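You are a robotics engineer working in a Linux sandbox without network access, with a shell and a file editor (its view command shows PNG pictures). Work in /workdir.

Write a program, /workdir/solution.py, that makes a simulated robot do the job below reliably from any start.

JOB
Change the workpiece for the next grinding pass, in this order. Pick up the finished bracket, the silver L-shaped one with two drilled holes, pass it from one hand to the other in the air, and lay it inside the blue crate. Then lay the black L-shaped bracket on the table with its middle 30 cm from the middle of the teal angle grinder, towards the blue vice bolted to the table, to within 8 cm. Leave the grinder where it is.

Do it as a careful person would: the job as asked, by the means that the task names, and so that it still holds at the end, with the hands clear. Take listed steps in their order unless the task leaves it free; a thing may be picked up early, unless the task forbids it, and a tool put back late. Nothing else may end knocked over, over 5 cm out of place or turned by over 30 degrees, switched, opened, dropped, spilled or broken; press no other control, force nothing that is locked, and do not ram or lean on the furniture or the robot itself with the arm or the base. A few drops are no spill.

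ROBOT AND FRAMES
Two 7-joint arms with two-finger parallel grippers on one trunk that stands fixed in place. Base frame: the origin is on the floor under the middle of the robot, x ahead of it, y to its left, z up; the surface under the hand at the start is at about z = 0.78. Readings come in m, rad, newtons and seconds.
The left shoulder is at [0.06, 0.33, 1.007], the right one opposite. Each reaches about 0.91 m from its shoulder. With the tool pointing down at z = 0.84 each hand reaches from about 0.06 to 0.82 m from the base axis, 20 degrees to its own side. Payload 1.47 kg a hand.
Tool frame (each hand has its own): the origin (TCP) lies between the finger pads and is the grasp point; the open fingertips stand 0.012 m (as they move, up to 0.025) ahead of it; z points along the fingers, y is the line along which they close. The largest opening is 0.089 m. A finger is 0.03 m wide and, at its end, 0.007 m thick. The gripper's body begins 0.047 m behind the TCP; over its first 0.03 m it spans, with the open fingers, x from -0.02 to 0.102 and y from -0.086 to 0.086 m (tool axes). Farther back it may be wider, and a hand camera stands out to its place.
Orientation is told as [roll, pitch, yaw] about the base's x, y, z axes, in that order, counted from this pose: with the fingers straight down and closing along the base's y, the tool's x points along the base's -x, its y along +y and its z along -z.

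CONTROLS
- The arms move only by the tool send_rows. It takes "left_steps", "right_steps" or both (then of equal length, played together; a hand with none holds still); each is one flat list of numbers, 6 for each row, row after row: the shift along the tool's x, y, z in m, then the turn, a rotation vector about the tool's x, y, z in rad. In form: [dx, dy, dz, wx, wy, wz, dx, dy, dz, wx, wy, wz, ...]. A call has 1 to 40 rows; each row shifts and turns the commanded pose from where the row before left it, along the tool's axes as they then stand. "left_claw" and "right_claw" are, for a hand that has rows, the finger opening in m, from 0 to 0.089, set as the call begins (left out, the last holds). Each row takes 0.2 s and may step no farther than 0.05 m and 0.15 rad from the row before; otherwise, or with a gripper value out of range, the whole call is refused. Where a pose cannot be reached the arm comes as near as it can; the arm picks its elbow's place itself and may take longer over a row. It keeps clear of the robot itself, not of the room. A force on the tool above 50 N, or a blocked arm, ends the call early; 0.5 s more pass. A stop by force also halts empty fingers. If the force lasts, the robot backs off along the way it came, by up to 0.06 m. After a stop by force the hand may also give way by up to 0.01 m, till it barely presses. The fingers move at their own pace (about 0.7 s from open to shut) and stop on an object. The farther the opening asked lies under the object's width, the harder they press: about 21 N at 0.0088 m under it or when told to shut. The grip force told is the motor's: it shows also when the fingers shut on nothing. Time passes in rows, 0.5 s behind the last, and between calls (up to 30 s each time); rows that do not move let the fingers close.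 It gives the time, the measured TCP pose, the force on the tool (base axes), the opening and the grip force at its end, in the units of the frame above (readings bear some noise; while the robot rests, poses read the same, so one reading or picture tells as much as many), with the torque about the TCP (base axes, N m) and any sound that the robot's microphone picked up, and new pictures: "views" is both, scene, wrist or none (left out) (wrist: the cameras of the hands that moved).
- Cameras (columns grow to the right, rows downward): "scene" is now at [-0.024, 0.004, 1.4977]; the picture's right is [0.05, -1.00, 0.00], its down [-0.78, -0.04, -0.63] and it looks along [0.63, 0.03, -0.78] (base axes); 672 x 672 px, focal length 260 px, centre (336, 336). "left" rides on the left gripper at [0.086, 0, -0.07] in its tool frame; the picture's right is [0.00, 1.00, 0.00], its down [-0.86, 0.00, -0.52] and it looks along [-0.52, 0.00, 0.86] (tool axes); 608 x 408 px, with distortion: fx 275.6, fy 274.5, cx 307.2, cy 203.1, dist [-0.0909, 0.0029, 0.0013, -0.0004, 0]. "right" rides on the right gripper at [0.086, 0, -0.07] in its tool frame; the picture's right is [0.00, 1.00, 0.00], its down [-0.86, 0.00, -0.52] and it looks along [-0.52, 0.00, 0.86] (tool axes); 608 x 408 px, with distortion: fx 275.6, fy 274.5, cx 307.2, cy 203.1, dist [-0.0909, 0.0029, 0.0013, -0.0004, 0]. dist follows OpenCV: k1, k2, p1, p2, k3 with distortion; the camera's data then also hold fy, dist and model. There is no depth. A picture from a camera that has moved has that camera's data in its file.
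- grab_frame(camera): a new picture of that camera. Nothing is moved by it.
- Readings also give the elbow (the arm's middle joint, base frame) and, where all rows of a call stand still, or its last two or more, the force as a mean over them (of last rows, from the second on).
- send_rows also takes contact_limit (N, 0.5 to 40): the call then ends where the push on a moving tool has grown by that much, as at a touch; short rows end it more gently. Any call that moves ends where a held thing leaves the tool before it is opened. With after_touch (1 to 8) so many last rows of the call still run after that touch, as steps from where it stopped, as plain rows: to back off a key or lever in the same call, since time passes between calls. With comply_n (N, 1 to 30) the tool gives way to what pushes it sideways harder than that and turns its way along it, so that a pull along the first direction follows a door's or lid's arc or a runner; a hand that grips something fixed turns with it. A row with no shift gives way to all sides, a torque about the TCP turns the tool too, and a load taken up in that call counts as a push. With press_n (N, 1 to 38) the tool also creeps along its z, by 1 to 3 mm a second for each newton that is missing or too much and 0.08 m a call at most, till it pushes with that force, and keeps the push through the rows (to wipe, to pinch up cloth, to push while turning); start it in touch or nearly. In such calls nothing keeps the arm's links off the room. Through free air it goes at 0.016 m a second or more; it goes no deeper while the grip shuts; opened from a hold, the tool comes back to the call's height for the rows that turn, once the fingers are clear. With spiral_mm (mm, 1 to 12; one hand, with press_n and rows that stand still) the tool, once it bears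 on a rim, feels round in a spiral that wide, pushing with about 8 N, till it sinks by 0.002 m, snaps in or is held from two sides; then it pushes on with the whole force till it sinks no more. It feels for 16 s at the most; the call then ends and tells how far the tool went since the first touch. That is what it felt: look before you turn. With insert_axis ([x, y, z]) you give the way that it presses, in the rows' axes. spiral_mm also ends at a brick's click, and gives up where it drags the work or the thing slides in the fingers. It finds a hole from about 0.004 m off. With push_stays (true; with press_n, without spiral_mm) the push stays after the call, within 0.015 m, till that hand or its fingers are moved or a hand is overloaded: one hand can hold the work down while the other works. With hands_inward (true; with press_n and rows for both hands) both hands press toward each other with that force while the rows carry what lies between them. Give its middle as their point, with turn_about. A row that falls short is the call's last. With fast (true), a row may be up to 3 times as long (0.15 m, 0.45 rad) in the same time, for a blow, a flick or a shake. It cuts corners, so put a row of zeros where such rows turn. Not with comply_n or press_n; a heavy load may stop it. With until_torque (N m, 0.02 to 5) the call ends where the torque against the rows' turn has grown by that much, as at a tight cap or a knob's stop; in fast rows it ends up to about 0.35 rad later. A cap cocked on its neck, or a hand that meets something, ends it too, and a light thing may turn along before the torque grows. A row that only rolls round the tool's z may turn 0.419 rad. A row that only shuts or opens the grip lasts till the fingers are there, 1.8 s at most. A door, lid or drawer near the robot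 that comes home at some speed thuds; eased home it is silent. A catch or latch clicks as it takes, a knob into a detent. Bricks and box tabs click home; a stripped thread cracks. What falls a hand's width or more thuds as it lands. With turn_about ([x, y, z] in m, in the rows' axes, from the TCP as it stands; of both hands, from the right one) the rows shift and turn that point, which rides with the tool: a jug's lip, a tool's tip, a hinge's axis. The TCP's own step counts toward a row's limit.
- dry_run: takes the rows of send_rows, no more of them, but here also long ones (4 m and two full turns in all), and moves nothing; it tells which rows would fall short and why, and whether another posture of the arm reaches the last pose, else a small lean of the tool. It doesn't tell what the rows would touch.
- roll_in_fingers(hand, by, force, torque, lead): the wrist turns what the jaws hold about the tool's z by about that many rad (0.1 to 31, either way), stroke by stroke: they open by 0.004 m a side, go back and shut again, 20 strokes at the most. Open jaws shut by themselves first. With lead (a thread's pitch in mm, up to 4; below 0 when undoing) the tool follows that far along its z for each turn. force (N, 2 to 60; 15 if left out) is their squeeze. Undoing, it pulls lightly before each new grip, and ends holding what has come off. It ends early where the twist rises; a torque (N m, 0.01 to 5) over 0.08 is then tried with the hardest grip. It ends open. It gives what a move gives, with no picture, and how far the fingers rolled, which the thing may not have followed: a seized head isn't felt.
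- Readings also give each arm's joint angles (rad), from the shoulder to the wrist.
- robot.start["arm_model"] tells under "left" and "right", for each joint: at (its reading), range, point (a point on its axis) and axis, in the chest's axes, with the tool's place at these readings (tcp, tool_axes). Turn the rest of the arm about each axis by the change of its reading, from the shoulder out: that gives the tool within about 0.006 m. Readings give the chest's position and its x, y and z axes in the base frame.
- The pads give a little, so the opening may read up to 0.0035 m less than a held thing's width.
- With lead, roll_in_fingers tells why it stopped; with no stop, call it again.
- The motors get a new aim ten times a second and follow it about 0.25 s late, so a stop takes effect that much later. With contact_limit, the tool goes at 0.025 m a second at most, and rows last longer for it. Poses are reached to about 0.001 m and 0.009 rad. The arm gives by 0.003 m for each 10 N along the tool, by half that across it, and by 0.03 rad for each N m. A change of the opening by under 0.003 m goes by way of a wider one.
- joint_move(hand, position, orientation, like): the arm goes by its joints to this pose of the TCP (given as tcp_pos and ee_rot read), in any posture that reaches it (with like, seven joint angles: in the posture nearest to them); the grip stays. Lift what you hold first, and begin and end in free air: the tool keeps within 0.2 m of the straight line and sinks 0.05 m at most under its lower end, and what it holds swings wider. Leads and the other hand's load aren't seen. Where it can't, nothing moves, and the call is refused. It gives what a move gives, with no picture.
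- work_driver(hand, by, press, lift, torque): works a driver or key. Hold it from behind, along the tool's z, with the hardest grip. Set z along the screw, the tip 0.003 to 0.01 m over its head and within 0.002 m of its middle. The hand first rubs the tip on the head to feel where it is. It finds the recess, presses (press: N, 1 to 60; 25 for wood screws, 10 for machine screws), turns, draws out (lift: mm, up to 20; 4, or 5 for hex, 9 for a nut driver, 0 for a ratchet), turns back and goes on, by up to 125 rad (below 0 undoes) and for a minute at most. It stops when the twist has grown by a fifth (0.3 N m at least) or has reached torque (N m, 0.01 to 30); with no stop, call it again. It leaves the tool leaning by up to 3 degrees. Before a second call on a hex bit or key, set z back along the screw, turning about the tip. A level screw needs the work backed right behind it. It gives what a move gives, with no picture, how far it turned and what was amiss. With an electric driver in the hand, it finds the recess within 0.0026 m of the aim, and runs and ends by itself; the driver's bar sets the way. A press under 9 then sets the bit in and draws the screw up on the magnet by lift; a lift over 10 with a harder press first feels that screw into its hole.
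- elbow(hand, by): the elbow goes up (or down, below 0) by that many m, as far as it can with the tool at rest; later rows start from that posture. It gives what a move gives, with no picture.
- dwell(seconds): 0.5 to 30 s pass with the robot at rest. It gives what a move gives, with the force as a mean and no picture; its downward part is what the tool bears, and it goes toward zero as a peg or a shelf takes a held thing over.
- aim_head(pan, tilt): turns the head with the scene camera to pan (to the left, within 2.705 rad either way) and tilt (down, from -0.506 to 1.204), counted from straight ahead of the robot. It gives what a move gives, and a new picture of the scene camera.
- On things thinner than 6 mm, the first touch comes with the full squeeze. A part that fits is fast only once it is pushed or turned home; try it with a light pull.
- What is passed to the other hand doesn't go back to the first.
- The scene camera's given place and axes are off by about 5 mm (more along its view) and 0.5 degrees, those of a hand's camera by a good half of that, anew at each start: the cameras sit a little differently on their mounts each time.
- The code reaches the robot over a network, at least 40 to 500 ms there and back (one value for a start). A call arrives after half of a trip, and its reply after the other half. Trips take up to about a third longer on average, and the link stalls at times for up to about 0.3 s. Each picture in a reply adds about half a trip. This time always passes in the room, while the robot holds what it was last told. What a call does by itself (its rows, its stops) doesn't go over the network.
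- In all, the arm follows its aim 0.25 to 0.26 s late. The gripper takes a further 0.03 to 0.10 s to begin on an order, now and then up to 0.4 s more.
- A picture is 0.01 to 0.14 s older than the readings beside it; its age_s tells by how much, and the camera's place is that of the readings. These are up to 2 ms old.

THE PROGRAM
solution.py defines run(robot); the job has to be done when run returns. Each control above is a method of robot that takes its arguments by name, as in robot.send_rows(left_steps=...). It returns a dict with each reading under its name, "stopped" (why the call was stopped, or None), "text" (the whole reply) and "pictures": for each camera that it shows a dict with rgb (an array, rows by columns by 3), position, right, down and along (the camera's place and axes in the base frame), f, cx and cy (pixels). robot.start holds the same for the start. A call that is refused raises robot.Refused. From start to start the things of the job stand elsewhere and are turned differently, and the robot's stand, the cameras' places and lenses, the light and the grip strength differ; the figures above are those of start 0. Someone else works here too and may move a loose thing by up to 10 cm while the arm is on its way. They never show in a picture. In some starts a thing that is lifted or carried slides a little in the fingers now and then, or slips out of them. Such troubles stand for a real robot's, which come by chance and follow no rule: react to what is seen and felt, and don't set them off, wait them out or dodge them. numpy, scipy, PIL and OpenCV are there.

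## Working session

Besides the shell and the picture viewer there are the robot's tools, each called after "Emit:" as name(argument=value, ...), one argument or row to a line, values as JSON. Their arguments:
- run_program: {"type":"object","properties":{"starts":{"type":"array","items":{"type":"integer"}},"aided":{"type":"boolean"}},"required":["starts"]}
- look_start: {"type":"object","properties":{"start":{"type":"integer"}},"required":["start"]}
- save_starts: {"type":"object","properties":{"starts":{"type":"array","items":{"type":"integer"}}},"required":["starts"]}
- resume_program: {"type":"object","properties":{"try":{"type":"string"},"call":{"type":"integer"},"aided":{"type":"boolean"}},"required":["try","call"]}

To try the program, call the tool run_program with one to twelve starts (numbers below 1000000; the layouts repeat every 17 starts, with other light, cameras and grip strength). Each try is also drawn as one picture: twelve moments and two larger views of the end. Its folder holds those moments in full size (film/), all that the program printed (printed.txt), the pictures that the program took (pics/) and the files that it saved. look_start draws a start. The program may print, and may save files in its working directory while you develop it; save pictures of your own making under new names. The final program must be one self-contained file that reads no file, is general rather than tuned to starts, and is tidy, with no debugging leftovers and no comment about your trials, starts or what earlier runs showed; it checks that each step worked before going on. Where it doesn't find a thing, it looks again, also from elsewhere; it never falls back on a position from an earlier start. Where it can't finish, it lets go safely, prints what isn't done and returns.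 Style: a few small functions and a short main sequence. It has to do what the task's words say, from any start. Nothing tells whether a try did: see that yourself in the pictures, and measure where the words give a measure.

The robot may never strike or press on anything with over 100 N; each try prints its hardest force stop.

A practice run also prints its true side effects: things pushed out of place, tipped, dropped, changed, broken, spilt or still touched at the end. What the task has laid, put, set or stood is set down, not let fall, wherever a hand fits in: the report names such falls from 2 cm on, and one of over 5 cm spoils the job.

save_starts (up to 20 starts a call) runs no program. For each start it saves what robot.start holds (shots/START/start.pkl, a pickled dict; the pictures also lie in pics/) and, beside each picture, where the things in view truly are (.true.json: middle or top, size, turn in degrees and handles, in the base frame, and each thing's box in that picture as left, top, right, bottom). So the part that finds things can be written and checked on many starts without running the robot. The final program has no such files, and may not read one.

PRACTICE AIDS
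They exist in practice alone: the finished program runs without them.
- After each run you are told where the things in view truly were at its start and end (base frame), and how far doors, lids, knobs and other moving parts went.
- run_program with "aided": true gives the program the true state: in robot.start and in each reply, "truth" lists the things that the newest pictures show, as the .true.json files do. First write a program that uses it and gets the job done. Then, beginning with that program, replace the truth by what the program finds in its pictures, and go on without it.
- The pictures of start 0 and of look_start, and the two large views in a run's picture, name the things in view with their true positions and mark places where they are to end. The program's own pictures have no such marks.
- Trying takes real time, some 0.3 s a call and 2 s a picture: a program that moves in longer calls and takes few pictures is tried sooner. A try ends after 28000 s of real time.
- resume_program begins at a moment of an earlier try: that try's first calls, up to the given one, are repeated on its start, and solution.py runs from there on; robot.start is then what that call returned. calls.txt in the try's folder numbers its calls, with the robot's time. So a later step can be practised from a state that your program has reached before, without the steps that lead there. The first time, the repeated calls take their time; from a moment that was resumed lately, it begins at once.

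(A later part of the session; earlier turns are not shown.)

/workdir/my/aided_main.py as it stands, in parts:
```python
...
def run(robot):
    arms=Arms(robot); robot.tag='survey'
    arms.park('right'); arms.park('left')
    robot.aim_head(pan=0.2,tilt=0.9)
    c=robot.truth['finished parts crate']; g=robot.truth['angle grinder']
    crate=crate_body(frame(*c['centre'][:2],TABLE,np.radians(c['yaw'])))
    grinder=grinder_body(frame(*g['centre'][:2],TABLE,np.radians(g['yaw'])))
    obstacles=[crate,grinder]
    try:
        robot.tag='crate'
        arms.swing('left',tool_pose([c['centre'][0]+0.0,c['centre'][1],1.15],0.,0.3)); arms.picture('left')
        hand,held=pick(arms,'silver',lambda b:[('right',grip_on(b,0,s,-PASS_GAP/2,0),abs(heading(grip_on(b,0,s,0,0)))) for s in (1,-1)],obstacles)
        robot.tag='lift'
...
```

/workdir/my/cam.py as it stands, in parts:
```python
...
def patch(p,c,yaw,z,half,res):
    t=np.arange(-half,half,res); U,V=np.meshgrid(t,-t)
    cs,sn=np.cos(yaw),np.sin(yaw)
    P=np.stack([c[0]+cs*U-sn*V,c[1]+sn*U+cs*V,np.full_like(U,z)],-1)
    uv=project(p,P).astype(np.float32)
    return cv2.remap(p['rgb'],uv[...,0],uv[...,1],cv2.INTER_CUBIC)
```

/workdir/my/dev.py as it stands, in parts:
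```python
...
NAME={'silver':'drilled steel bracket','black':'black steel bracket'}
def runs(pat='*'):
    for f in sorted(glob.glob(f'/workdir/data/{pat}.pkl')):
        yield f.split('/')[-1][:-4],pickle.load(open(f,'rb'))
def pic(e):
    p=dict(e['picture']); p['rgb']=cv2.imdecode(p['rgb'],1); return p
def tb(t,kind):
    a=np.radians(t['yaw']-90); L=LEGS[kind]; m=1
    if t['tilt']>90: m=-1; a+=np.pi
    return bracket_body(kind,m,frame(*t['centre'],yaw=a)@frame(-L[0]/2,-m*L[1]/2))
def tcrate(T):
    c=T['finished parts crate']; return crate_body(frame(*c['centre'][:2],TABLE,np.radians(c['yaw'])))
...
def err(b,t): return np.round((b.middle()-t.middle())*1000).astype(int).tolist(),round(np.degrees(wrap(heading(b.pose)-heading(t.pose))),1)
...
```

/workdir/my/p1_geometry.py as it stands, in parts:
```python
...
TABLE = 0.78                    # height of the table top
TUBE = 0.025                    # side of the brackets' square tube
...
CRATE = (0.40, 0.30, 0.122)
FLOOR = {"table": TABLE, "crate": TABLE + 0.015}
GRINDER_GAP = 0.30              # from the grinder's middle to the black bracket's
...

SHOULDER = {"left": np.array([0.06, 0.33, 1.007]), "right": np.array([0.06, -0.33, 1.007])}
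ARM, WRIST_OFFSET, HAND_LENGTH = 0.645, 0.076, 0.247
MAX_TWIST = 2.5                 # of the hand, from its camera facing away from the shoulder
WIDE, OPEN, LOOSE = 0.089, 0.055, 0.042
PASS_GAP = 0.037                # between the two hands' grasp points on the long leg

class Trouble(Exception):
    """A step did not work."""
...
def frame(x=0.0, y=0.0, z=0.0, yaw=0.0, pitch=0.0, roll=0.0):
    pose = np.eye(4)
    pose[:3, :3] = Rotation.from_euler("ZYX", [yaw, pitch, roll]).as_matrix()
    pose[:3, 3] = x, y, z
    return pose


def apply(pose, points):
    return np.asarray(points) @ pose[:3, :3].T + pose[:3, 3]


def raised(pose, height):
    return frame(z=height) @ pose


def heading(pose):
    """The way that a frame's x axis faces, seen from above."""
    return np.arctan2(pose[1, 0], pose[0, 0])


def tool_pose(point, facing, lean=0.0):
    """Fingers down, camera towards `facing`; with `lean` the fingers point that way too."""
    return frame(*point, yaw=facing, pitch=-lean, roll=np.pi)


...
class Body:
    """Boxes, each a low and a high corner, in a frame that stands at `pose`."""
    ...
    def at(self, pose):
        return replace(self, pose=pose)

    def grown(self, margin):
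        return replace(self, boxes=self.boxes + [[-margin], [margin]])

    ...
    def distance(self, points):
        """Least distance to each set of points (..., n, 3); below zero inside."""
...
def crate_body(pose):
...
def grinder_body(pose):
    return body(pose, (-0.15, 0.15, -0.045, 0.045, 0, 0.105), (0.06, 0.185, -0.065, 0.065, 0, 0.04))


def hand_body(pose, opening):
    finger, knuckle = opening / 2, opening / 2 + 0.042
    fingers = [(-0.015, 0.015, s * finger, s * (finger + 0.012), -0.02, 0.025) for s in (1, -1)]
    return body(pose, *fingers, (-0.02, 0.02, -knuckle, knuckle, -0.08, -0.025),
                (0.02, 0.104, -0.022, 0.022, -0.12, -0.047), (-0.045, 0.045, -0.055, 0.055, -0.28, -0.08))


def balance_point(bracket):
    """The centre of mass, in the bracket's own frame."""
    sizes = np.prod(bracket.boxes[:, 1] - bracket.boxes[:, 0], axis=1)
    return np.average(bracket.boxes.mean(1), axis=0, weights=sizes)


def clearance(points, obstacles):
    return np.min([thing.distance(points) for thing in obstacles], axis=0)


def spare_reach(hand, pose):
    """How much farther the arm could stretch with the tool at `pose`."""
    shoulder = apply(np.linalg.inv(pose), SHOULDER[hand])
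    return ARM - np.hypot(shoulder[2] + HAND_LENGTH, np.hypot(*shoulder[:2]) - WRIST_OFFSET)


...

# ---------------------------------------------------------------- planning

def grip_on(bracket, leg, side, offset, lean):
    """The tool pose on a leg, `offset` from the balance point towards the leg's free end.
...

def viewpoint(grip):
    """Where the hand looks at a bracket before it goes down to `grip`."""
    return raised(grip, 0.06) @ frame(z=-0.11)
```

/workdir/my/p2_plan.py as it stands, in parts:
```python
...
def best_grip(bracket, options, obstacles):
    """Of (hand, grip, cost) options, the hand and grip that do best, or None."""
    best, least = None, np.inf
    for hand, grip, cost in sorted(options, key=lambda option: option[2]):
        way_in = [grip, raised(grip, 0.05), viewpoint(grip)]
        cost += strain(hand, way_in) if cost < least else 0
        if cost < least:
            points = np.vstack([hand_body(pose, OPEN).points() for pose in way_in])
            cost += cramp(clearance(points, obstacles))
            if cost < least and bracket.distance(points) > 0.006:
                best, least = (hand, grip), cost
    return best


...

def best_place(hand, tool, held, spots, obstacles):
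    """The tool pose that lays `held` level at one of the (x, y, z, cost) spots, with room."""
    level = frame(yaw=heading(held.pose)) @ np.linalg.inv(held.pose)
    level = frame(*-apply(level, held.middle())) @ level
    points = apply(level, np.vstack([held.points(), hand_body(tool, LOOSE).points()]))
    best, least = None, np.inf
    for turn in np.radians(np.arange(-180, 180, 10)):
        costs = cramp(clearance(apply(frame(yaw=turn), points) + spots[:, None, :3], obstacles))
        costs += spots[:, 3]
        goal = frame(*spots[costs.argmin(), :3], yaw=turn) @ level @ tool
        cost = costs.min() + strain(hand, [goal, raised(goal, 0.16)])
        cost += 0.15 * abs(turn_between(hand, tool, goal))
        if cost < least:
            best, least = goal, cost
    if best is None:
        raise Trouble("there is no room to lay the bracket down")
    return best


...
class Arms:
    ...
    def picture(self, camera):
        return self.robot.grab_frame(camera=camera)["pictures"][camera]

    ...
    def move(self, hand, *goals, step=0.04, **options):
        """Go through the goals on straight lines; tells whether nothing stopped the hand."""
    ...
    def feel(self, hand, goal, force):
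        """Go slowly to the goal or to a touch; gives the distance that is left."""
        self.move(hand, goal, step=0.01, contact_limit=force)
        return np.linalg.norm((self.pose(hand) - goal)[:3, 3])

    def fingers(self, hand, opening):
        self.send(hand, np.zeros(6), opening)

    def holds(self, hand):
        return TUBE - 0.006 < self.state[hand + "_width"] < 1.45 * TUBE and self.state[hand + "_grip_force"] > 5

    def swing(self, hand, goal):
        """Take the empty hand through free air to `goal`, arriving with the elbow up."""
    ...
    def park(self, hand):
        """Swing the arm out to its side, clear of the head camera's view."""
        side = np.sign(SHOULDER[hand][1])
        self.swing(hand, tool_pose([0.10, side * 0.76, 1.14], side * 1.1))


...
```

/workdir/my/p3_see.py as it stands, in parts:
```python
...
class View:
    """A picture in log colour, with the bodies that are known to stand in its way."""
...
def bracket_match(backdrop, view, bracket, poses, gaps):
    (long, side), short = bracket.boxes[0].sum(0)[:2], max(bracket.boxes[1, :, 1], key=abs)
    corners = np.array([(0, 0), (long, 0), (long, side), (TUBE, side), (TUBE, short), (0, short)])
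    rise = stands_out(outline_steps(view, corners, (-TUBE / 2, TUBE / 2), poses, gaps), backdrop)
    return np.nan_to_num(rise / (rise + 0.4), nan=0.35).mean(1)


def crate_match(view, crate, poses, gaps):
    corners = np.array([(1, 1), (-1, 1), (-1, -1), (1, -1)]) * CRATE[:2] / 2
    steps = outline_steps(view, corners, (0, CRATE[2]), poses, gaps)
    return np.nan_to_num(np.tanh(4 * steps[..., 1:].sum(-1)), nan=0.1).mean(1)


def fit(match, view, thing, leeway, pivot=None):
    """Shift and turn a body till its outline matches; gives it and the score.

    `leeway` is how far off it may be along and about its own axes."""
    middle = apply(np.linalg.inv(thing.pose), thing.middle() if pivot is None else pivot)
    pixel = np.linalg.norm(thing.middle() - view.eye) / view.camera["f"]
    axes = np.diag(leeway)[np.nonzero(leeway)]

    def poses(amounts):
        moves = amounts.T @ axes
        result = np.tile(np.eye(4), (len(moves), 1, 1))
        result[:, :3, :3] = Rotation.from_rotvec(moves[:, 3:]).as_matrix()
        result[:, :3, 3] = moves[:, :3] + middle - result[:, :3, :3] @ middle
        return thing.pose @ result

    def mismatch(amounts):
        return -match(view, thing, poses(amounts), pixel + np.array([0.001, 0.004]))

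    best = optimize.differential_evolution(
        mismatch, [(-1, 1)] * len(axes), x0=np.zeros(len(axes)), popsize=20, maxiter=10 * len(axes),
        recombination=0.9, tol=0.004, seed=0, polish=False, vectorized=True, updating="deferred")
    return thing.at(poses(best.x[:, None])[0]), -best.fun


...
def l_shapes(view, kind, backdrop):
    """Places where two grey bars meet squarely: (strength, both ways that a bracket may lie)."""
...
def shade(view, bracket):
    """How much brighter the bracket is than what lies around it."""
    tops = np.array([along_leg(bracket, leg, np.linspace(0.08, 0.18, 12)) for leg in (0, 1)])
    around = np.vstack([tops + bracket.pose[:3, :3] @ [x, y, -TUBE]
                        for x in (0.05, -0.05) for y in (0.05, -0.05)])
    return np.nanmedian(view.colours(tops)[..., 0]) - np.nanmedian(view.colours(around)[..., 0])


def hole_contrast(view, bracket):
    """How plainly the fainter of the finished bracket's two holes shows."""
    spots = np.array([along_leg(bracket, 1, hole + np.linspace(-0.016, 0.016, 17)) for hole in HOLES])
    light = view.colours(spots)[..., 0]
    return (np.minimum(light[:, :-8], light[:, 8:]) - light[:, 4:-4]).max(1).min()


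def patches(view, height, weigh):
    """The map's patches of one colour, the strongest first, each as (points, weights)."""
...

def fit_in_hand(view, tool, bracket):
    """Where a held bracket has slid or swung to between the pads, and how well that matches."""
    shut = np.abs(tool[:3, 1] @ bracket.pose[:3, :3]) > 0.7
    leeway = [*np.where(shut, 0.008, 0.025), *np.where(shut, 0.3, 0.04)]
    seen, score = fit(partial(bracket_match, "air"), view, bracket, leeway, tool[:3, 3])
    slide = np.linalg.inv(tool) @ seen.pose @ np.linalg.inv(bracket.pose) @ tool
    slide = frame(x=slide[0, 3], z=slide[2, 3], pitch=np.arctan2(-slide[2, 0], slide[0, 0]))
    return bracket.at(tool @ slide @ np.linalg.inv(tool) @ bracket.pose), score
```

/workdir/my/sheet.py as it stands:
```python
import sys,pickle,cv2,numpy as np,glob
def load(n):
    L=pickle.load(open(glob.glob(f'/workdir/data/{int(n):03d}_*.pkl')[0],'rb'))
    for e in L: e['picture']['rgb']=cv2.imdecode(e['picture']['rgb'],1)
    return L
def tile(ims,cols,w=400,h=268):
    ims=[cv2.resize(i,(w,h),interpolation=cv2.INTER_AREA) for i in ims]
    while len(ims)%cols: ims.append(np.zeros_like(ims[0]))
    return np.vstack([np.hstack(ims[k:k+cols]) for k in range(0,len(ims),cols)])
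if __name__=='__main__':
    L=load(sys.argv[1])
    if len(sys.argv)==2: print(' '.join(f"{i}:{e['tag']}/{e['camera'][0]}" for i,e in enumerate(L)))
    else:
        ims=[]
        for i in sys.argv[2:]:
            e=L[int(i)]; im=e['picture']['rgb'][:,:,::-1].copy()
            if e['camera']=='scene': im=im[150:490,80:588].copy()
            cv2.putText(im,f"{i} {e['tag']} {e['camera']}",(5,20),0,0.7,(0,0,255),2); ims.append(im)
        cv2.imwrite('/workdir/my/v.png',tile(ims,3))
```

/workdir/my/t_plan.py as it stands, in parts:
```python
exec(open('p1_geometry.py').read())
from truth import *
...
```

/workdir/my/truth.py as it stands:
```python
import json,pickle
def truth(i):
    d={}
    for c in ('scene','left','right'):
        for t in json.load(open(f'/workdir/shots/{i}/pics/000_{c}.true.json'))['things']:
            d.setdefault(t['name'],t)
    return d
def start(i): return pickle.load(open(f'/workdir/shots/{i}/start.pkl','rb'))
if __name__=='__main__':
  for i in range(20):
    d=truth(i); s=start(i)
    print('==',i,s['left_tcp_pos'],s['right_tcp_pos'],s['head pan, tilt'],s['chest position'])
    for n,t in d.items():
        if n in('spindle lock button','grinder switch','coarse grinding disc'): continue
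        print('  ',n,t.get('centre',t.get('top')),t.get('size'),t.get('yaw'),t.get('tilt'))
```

View /workdir/my/v.png

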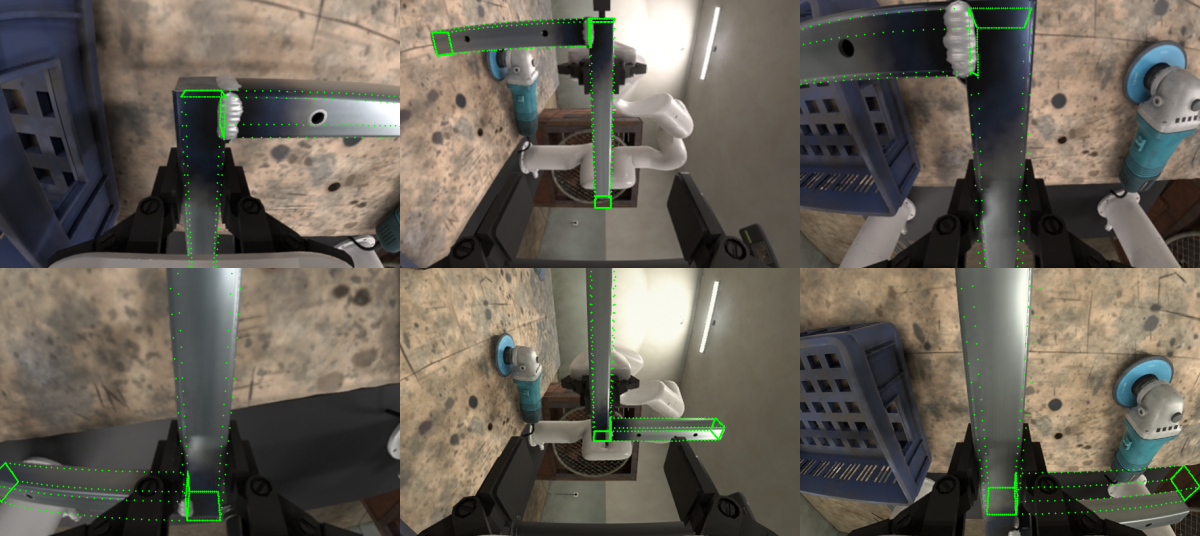

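```bash
cd /workdir/my; python3 - <<'E'
g=open('p1_geometry.py').read(); s=open('p3_see.py').read(); m=open('p2_plan.py').read()
plan=g[g.index('# ---------------------------------------------------------------- planning'):g.index('def viewpoint')]
g=g[:g.index('# ---------------------------------------------------------------- planning')].rstrip('\n')+'\n\n'
s=s.replace("return np.nan_to_num(rise / (rise + 0.4), nan=0.35).mean(1)","return rise / (rise + 0.4)")
s=s.replace("return np.nan_to_num(np.tanh(4 * steps[..., 1:].sum(-1)), nan=0.1).mean(1)","return 0.2 + 0.7 * np.tanh(4 * steps[..., 1:].sum(-1))")
s=s.replace('''    def mismatch(amounts):
        return -match(view, thing, poses(amounts), pixel + np.array([0.001, 0.004]))
''','''    def mismatch(amounts):
        return -np.nan_to_num(match(view, thing, poses(amounts), gaps), nan=UNSEEN).mean(1)
''').replace('''    pixel = np.linalg.norm(thing.middle() - view.eye) / view.camera["f"]''','''    gaps = np.linalg.norm(thing.middle() - view.eye) / view.camera["f"] + np.array([0.001, 0.004])''')
s=s.replace('''    return thing.at(poses(best.x[:, None])[0]), -best.fun
''','''    pose = poses(best.x[:, None])
    scores = match(view, thing, pose, gaps)
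    return thing.at(pose[0]), np.nanmean(np.append(scores, [UNSEEN] * 10))
''')
s=s.replace("nan=0.35)","nan=UNSEEN)")
g=g.replace("\nSHOULDER =","UNSEEN = 0.35                   # the score, from 0 to 1, of an edge that is out of sight\n\nSHOULDER =",1)
s=s[:s.index('def fit_in_hand')]+'''def see_crate(view, guesses=()):
    """The crate: the box whose outline fits the largest blue patch. None if there is none."""
    guesses = list(guesses)
    for points, _ in patches(view, TABLE + 0.08, blue)[:1]:
        middle, _, angle = cv2.minAreaRect(np.float32(points[:, :2]))
        guesses += [crate_body(frame(*middle, TABLE, np.radians(angle + turn))) for turn in (0, 90)]
    fits = [fit(crate_match, view, guess, [0.06, 0.06, 0, 0, 0, 0.2]) for guess in guesses]
    crate, score = max(fits, key=lambda found: found[1], default=(None, 0))
    return crate if score > 0.45 else None


def see_grinder(view):
    """The grinder: a long teal patch, whose wider end is the head with the disc."""
    for points, weights in patches(view, TABLE + 0.05, teal)[:1]:
        spots = points[weights > 0, :2]
        axis = np.linalg.svd(spots - spots.mean(0), full_matrices=False)[2][0]
        along = spots @ axis
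        low, high = np.percentile(along, [0.5, 99.5])
        if 0.18 < high - low < 0.4:
            if along.mean() < (low + high) / 2:
                along, low = -along, -high
            tail, neck = (spots[abs(along - low - at) < 0.03].mean(0) for at in (0.04, 0.15))
            return grinder_body(frame(*tail, TABLE, np.arctan2(*(neck - tail)[::-1])) @ frame(x=0.10))
    return None


def see_vice(view, crate):
    """The middle of the vice: the largest blue patch away from the crate."""
    for points, weights in patches(view, TABLE + 0.08, blue):
        if weights.sum() > 30 and np.linalg.norm(points.mean(0) - crate.middle()) > 0.3:
            return points.mean(0)
    return None


def see_bracket(view, kind, backdrop):
    """The silver or black bracket as it lies on the table or in the crate, or None."""
    best, most = None, 0.28
    for strength, guesses in l_shapes(view, kind, backdrop):
        fits = [fit(partial(bracket_match, backdrop), view, guess, LYING) for guess in guesses]
        bracket, score = max(fits, key=lambda found: found[1])
        silver = np.interp(np.nan_to_num(shade(view, bracket)), [-0.55, -0.3], [0, 1])
        if hole_contrast(view, bracket) > 0.4:
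            silver = 1.7
        merit = strength * score * (silver if kind == "silver" else 1 - silver)
        if score > 0.48 and merit > most:
            best, most = bracket, merit
    return best


def see_again(view, bracket, backdrop):
    """The bracket if it lies about where it is expected, else None."""
    seen, score = fit(partial(bracket_match, backdrop), view, bracket, LYING)
    return seen if score > 0.46 else None


'''
g=g.replace("\nSHOULDER =","LYING = (0.016, 0.016, 0, 0, 0, 0.1)    # how far off a first guess at a lying bracket may be\n\nSHOULDER =",1)
plan+='''def viewpoint(grip, bracket):
    """Where the hand has the whole bracket in sight before it goes down to `grip`."""
    pose = raised(grip, 0.07) @ frame(z=-0.12)
    ahead = apply(np.linalg.inv(pose), bracket.middle())[0]
    return pose @ frame(x=max(0, ahead + 0.02))

'''
m=m.replace("viewpoint(grip)]","viewpoint(grip, bracket)]")
open('main.py','w').write(g+s+plan+m+'''
# ---------------------------------------------------------------- the job

class Bench(Arms):
    """The robot together with what it has last seen of the table."""

    def __init__(self, robot):
        super().__init__(robot)
        self.crate = self.grinder = self.vice = None
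        self.lying = {}         # brackets on the table, by kind
        self.held = {}          # brackets in the tool's frame, by hand
        self.passed = False

    def view(self, camera, *screens):
        hands = [hand_body(self.pose(hand), self.state[hand + "_width"]) for hand in SHOULDER]
        return View(self.picture(camera), [*hands, *screens])

    def obstacles(self, kind):
        return [self.crate, self.grinder] + [b for k, b in self.lying.items() if k != kind]

    def backdrop(self, bracket):
        """What a lying bracket lies on."""
        spot = apply(np.linalg.inv(self.crate.pose) @ bracket.pose, balance_point(bracket))
        return "crate" if (np.abs(spot) < np.divide(CRATE, 2))[:2].all() else "table"

    def load(self, hand):
        """The bracket in a hand, in the base frame."""
        if not self.holds(hand):
            raise Trouble(f"the bracket is not in the {hand} hand")
        return self.held[hand].at(self.pose(hand) @ self.held[hand].pose)

    def target(self):
        """Where the black bracket's middle belongs."""
        middle = self.grinder.middle()[:2]
        way = self.vice[:2] - middle
        return middle + GRINDER_GAP * way / np.linalg.norm(way)


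def survey(bench):
    """Clear the view and find the crate, the grinder and the vice with the head camera."""
    for hand in SHOULDER:
        bench.park(hand)
    crate = grinder = vice = None
    for pan, tilt in ((0.2, 0.9), (0.7, 0.75), (-0.4, 0.9), (0.0, 1.1)):
        view = View(bench.robot.aim_head(pan=pan, tilt=tilt)["pictures"]["scene"])
        crate, grinder = crate or see_crate(view), grinder or see_grinder(view)
        if crate and vice is None:
            vice = see_vice(view, crate)
        if grinder and vice is not None:
            bench.crate, bench.grinder, bench.vice = crate, grinder, vice
            return
    raise Trouble("cannot find all of the crate, the grinder and the vice")


def look_over(bench, hand, x, y):
    """Put a hand's camera high over a spot, looking down."""
    bench.swing(hand, tool_pose([x, y, 1.14], 0.0, 0.4))


def look_at_crate(bench, hand):
    look_over(bench, hand, *bench.crate.middle()[:2])
    bench.crate = see_crate(bench.view(hand), [bench.crate]) or bench.crate


def find(bench, kind):
    """Look for a bracket with the head camera, then from above with the hands' cameras."""
    walls = bench.crate.grown(0.012)
    bracket = see_bracket(bench.view("scene", walls), kind, "table")
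    lookouts = [(0.66, 0.2, "table"), (0.42, -0.01, "table"), (0.62, -0.3, "table")]
    if kind == "silver":
        lookouts.insert(0, (*bench.crate.middle()[:2], "crate"))
    for x, y, backdrop in lookouts:
        if bracket is None:
            hand = "left" if y > 0 else "right"
            look_over(bench, hand, x, y)
            bracket = see_bracket(bench.view(hand, walls), kind, backdrop)
            bench.park(hand)
    if bracket is None:
        raise Trouble(f"cannot find the {kind} bracket")
    return bracket


def grasp(bench, kind, bracket, grips):
    """Close a hand on a bracket, following it if it is moved meanwhile; gives the hand."""
    hand = None
    for _ in range(6):
        choice = best_grip(bracket, grips(bracket), bench.obstacles(kind))
        if choice is None:
            raise Trouble(f"there is no way to grip the {kind} bracket")
        if hand not in (None, choice[0]):
            bench.park(hand)
        hand, grip = choice
        backdrop, hold = bench.backdrop(bracket), np.linalg.inv(bracket.pose) @ grip
        bench.swing(hand, viewpoint(grip, bracket) @ frame(z=-0.04))
        bench.move(hand, viewpoint(grip, bracket), opening=WIDE)
        seen = see_bracket(bench.view(hand, bench.crate.grown(0.005)), kind, backdrop)
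        if seen is None:
            raise Trouble(f"the {kind} bracket is no longer where it was seen")
        unmoved = np.abs(seen.points() - bracket.points()).max() < 0.035
        bracket, grip = seen, seen.pose @ hold
        if unmoved and spare_reach(hand, grip) > 0.005:
            if bench.feel(hand, raised(grip, 0.06), 6) < 0.01 and see_again(bench.view(hand), bracket, backdrop):
                bench.fingers(hand, OPEN)
                if bench.feel(hand, grip, 6) < 0.006:
                    bench.fingers(hand, 0.0)
                    bench.held[hand] = bracket.at(np.linalg.inv(hold))
                    bench.load(hand)
                    return hand
            bench.move(hand, raised(grip, 0.06), viewpoint(grip, bracket), step=0.02)
        bench.move(hand, bench.pose(hand) @ frame(z=-0.04))
    raise Trouble(f"cannot get hold of the {kind} bracket")


def carry(bench, hand, *goals):
    """Move a hand that holds a bracket, and see that it still does."""
    arrived = bench.move(hand, *goals, step=0.025)
    bench.load(hand)
    if not arrived or np.abs(bench.pose(hand) - goals[-1]).max() > 0.05:
        raise Trouble(f"the {hand} hand did not get where it should")


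def set_down(bench, hand, goal):
    """Lower the held bracket till it rests, let go and draw the hand back."""
    left = bench.feel(hand, raised(goal, -0.004), 10)
    bench.load(hand)
    if left > 0.035:
        raise Trouble("the bracket met something on its way down")
    bench.fingers(hand, LOOSE)
    bracket = bench.held.pop(hand)
    bracket = bracket.at(goal @ bracket.pose)
    bench.move(hand, raised(goal, 0.14), viewpoint(goal, bracket), step=0.025)
    bench.fingers(hand, WIDE)
    return bracket


def spots_about(middle, height, reach, cost):
    """A grid of (x, y, z, cost) spots for a bracket's middle."""
    steps = np.arange(-reach, reach + 0.001, 0.01)
    return np.array([(middle[0] + x, middle[1] + y, height + TUBE / 2, cost * np.hypot(x, y))
                     for x in steps for y in steps if np.hypot(x, y) <= reach])


def present(bench, giver):
    """Hold the bracket out over free table, upright and facing the other hand."""
    spots = np.array([[(x, y, TABLE)] for x in (0.45, 0.48) for y in np.linspace(-0.1, 0.1, 11)])
    x, y, _ = spots[clearance(spots, [bench.crate, bench.grinder]).argmax(), 0]
    tool, bracket = bench.pose(giver), bench.load(giver)
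    turn = frame(yaw=-heading(tool)) @ frame(*-apply(bracket.pose, bracket.boxes[0].mean(0)))
    level = frame(x, y, 1.0) @ turn @ tool
    upright = frame(x, y, 1.05, roll=-np.sign(SHOULDER[giver][1]) * np.pi / 2) @ turn @ tool
    carry(bench, giver, raised(tool, 0.16), level, upright)


def taking_grip(bench, giver, taker):
    """Look at how the bracket sits in the giver's hand; gives it and the grip from across."""
    tool, bracket = bench.pose(giver), bench.load(giver)
    leg = apply(bracket.pose, bracket.boxes[0].mean(0))
    slant = frame(roll=-np.sign(SHOULDER[taker][1]) * 0.75)
    bench.move(taker, tool_pose(leg, 0.0) @ slant @ frame(x=0.02, z=-0.18), opening=WIDE)
    bench.load(giver)
    seen, score = fit(partial(bracket_match, "air"), bench.view(taker), bracket,
                      [0.025, 0, 0.025, 0, 0.4, 0], tool[:3, 3])
    if score < 0.45:
        raise Trouble("the bracket sits askew in the hand")
    flipped = Body((seen.boxes * [1, -1, 1]), seen.pose @ frame(roll=np.pi))
    flipped.boxes.sort(axis=1)
    side = np.sign(seen.pose[:3, 0] @ tool[:3, 0])
    for offset in np.arange(0, 0.036, 0.001):
        grip = grip_on(flipped, 0, side, offset, 0) @ frame(z=0.006)
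        if hand_body(tool, TUBE).distance(hand_body(grip, TUBE).points()) > 0.006:
            return flipped, grip
    raise Trouble("the bracket has slid too far in the hand")


def hand_over(bench, giver, taker):
    """Pass the held bracket in the air; the giver lets go once the taker has it."""
    bracket, grip = taking_grip(bench, giver, taker)
    bench.move(taker, grip @ frame(z=-0.13), grip @ frame(z=-0.06), opening=OPEN, step=0.025)
    bench.load(giver)
    if bench.feel(taker, grip, 5) > 0.006:
        raise Trouble("the hands got in each other's way")
    bench.fingers(taker, 0.0)
    if not bench.holds(taker):
        raise Trouble("the second hand did not get hold of the bracket")
    bench.held = {taker: bracket.at(np.linalg.inv(grip) @ bracket.pose)}
    bench.fingers(giver, OPEN)
    bench.move(giver, bench.pose(giver) @ frame(z=-0.07), step=0.02)
    bench.load(taker)
    bench.passed = True
    side = np.sign(SHOULDER[giver][1])
    bench.move(giver, tool_pose(grip[:3, 3] + [0, side * 0.38, 0.04], 0.0), opening=WIDE)
    carry(bench, taker, tool_pose([*grip[:2, 3], CARRY], 0.0))


def lay_in_crate(bench, hand):
    """Lay the held bracket where it and the hand stay farthest from the crate's walls."""
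    for _ in range(3):
        crate = bench.crate
        spots = spots_about(crate.middle(), FLOOR["crate"], 0.08, 1)
        goal = best_place(hand, bench.pose(hand), bench.load(hand), spots, [crate])
        carry(bench, hand, raised(goal, CARRY - goal[2, 3]))
        seen = see_crate(bench.view(hand, bench.load(hand).grown(0.008)), [crate]) or crate
        if np.linalg.norm(seen.middle() - crate.middle()) < 0.015:
            bracket = set_down(bench, hand, goal)
            if not see_again(bench.view(hand, crate), bracket, "crate"):
                raise Trouble("the silver bracket does not lie where it was laid")
            return
        bench.crate = seen
    raise Trouble("the crate does not stay in its place")


def put_away_finished(bench):
    """Pick up the silver bracket, pass it to the other hand and lay it in the crate."""
    giver, taker = ("right", "left") if bench.crate.middle()[1] > 0 else ("left", "right")
    bracket = find(bench, "silver")
    look_at_crate(bench, taker)
    if bench.passed:
        grasp(bench, "silver", bracket, partial(lifting_grips, hands=[taker]))
        carry(bench, taker, raised(bench.pose(taker), CARRY - bench.pose(taker)[2, 3]))
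    else:
        grasp(bench, "silver", bracket, partial(giving_grips, hand=giver))
        present(bench, giver)
        hand_over(bench, giver, taker)
    lay_in_crate(bench, taker)


def set_out_blank(bench):
    """Lay the black bracket at its distance from the grinder, towards the vice."""
    hand = grasp(bench, "black", find(bench, "black"), partial(lifting_grips, hands=SHOULDER))
    tool, bracket = bench.pose(hand), bench.load(hand)
    spots = spots_about(bench.target(), TABLE, 0.04, 30)
    goal = best_place(hand, tool, bracket, spots, bench.obstacles("black"))
    carry(bench, hand, raised(tool, 0.06), raised(tool, 0.06) @ frame(z=-0.11), raised(goal, 0.16))
    set_down(bench, hand, goal)
    survey(bench)
    if np.linalg.norm(find(bench, "black").middle()[:2] - bench.target()) > 0.055:
        raise Trouble("the black bracket does not lie where it belongs")


def free_hands(bench):
    """Draw empty hands back, and lay what is still held on the table."""
    loaded = [hand for hand in bench.held if bench.holds(hand)]
    for hand in SHOULDER:
        if hand not in loaded:
            bench.park(hand)
    for hand in loaded:
        tool = bench.pose(hand)
        bench.move(hand, tool_pose([*tool[:2, 3], CARRY], heading(tool)))
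        spots = spots_about(bench.target() - [0.05, 0], TABLE, 0.06, 2)
        goal = best_place(hand, bench.pose(hand), bench.load(hand), spots, bench.obstacles(None))
        carry(bench, hand, raised(goal, CARRY - goal[2, 3]))
        set_down(bench, hand, goal)
        bench.park(hand)


def attempt(bench, step):
    """Do a step, starting it afresh when it fails; tells whether it got done."""
    for _ in range(6):
        try:
            free_hands(bench)
            survey(bench)
            step(bench)
            return True
        except (Trouble, bench.robot.Refused) as trouble:
            print(f"Setback: {trouble}.")
    return False


def run(robot):
    bench = Bench(robot)
    if not attempt(bench, put_away_finished):
        print("Not done: the silver bracket is not laid in the crate, the black one not set out.")
    elif not attempt(bench, set_out_blank):
        print("Not done: the black bracket is not laid by the grinder.")
    else:
        print("Done.")
    free_hands(bench)
''')
p=open('main.py').read()
p=p.replace('''def best_place(''','''def giving_grips(bracket, hand):
    """Grips on the long leg that leave the other hand room by the balance point."""
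    grips = [(grip_on(bracket, 0, side, -PASS_GAP / 2, lean), lean)
             for side in (1, -1) for lean in (0, 0.15, 0.3)]
    return [(hand, grip, 5 * lean + 0.2 * abs(heading(grip))) for grip, lean in grips]


def best_place(''')
p=p.replace("PASS_GAP = 0.037","CARRY = 1.01                    # height of a hand that takes a bracket over the crate's rim\nPASS_GAP = 0.037")
p=p.replace('''        side = np.sign(SHOULDER[hand][1])
        self.swing(hand, tool_pose([0.10, side * 0.76, 1.14], side * 1.1))
''','''        side, tool = np.sign(SHOULDER[hand][1]), self.pose(hand)
        goal = tool_pose([0.10, side * 0.76, 1.14], side * 1.1)
        if np.abs(tool - goal).max() > 0.03:
            if tool[2, 2] > -0.5:
                self.move(hand, tool @ frame(z=-0.08), step=0.02, opening=OPEN)
            elif tool[2, 3] < CARRY:
                self.move(hand, raised(tool, CARRY + 0.02 - tool[2, 3]), step=0.02)
            self.swing(hand, goal)
            self.fingers(hand, WIDE)
''')
open('main.py','w').write(p)
E
sed -i "s/^for f in ('p1_geometry'.*/exec(open('\/workdir\/my\/main.py').read())/" dev.py
cat > t7.py <<'E'
exec(open('dev.py').read())
_fit=fit; S=[]
def fit(*a,**k):
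    r=_fit(*a,**k); S.append(r[1]); return r
def e2(b,t): return 'None' if b is None else '%3d,%3d,%3.0f'%(*err(b,t)[0][:2],(err(b,t)[1]+90)%180-90)
for n,L in runs('00[56]*'):
    T=L[0]['truth']; tc=tcrate(T); out=[]
    g=T['angle grinder']; tg=grinder_body(frame(*g['centre'][:2],TABLE,np.radians(g['yaw'])))
    out.append('G '+str(err(see_grinder(View(pic(L[0]))),tg)).replace('np.float64',''))
    for i in (0,1,20):
        e=L[i]; S.clear(); sc=hands(e)
        if i==20: sc.append(tb(e['truth'][NAME['silver']],'silver').grown(.008))
        c=see_crate(View(pic(e),sc),[c] if i else []); out.append(e2(c,tc)+' %.2f'%max(S)); c=c or tc
    for i,k,bd in ((4,'silver','table'),(27,'black','table'),(23,'silver','crate')):
        e=L[i]; t=tb(e['truth'][NAME[k]],k); S.clear(); v=View(pic(e),hands(e)+([tc] if i==23 else []))
        for d in (frame(),frame(.03,.035,yaw=.2),frame(-.05,0)): see_again(v,t.at(t.pose@d),bd)
        out.append('%.2f %.2f %.2f'%tuple(S))
    print(n[9:].ljust(2),' | '.join(out))
E
time python3 t7.py
```

```text
0  G ([23, 16, 0], (-4.7)) |   1, 13,  1 0.54 |  -1,  5,  0 0.66 |  -5, 16, -1 0.63 | 0.58 0.36 0.50 | 0.63 0.27 0.42 | 0.52 0.22 0.44
1  G ([29, 15, 0], (-8.2)) |   5, 15,  1 0.60 |  -4,  0, -0 0.67 |   0,-12, -0 0.64 | 0.60 0.40 0.50 | 0.58 0.28 0.55 | 0.57 0.20 0.44
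10 G ([25, 14, 0], (-7.8)) |   8, 18, -0 0.62 |  -1,  1, -0 0.63 |  15,  5,  5 0.57 | 0.50 0.28 0.45 | 0.64 0.28 0.54 | 0.49 0.25 0.39
11 G ([26, 5, 0], (-7.7)) |   1,  0,  1 0.52 |   1, -3, -0 0.67 |   2,  8,  0 0.64 | 0.58 0.45 0.46 | 0.57 0.24 0.61 | 0.55 0.22 0.43
12 G ([29, 0, 0], (-7.0)) |  -2, -7, -1 0.50 |  -1,  5,  0 0.63 |  -3, 14, -1 0.64 | 0.59 0.37 0.50 | 0.65 0.26 0.66 | 0.55 0.22 0.45
2  G ([21, -10, 0], (-7.2)) |   5,  4,  1 0.64 |   4,  4,  0 0.64 |  -2, 23, -1 0.56 | 0.60 0.39 0.50 | 0.63 0.40 0.54 | 0.51 0.22 0.43
3  G ([20, 6, 0], (-8.2)) |  -1, 10,  1 0.59 |  -1,  0, -0 0.69 |  -4,  0, -0 0.63 | 0.54 0.26 0.46 | 0.65 0.38 0.56 | 0.52 0.23 0.40
4  G ([21, 2, 0], (-5.5)) |  -5, -3,  1 0.51 | -54, 45, 90 0.58 | -53,-13, 89 0.50 | 0.59 0.38 0.49 | 0.54 0.34 0.37 | 0.49 0.23 0.44
5  G ([18, 10, 0], (-6.6)) |  -3,  7,  1 0.53 |   1,  2, -1 0.59 |  -2, 15, -1 0.50 | 0.61 0.39 0.51 | 0.54 0.28 0.51 | 0.50 0.22 0.44
6  G ([29, 5, 0], (-7.9)) |   8,  6,  0 0.58 |  -4,  3,  0 0.67 |  -5,  1,  0 0.64 | 0.51 0.30 0.43 | 0.64 0.28 0.49 | 0.50 0.24 0.40
7  G ([25, -3, 0], (-6.2)) | -11,-11, -1 0.47 |   2,  3,  0 0.67 |   1, 12, -1 0.63 | 0.61 0.37 0.51 | 0.64 0.32 0.45 | 0.55 0.24 0.45
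8  G ([23, 7, 0], (-5.7)) |  -4,  7,  1 0.54 |   1,  1,  0 0.67 |   0,  8,  0 0.64 | 0.62 0.37 0.51 | 0.66 0.28 0.42 | 0.56 0.23 0.44
9  G ([24, 16, 0], (-7.6)) |   3,  8,  1 0.53 |   3, -2,  0 0.66 |   1, 20, -1 0.63 | 0.59 0.40 0.48 | 0.63 0.37 0.32 | 0.53 0.24 0.46
real	2m41.735s
user	2m41.735s
sys	0m0.221s
```

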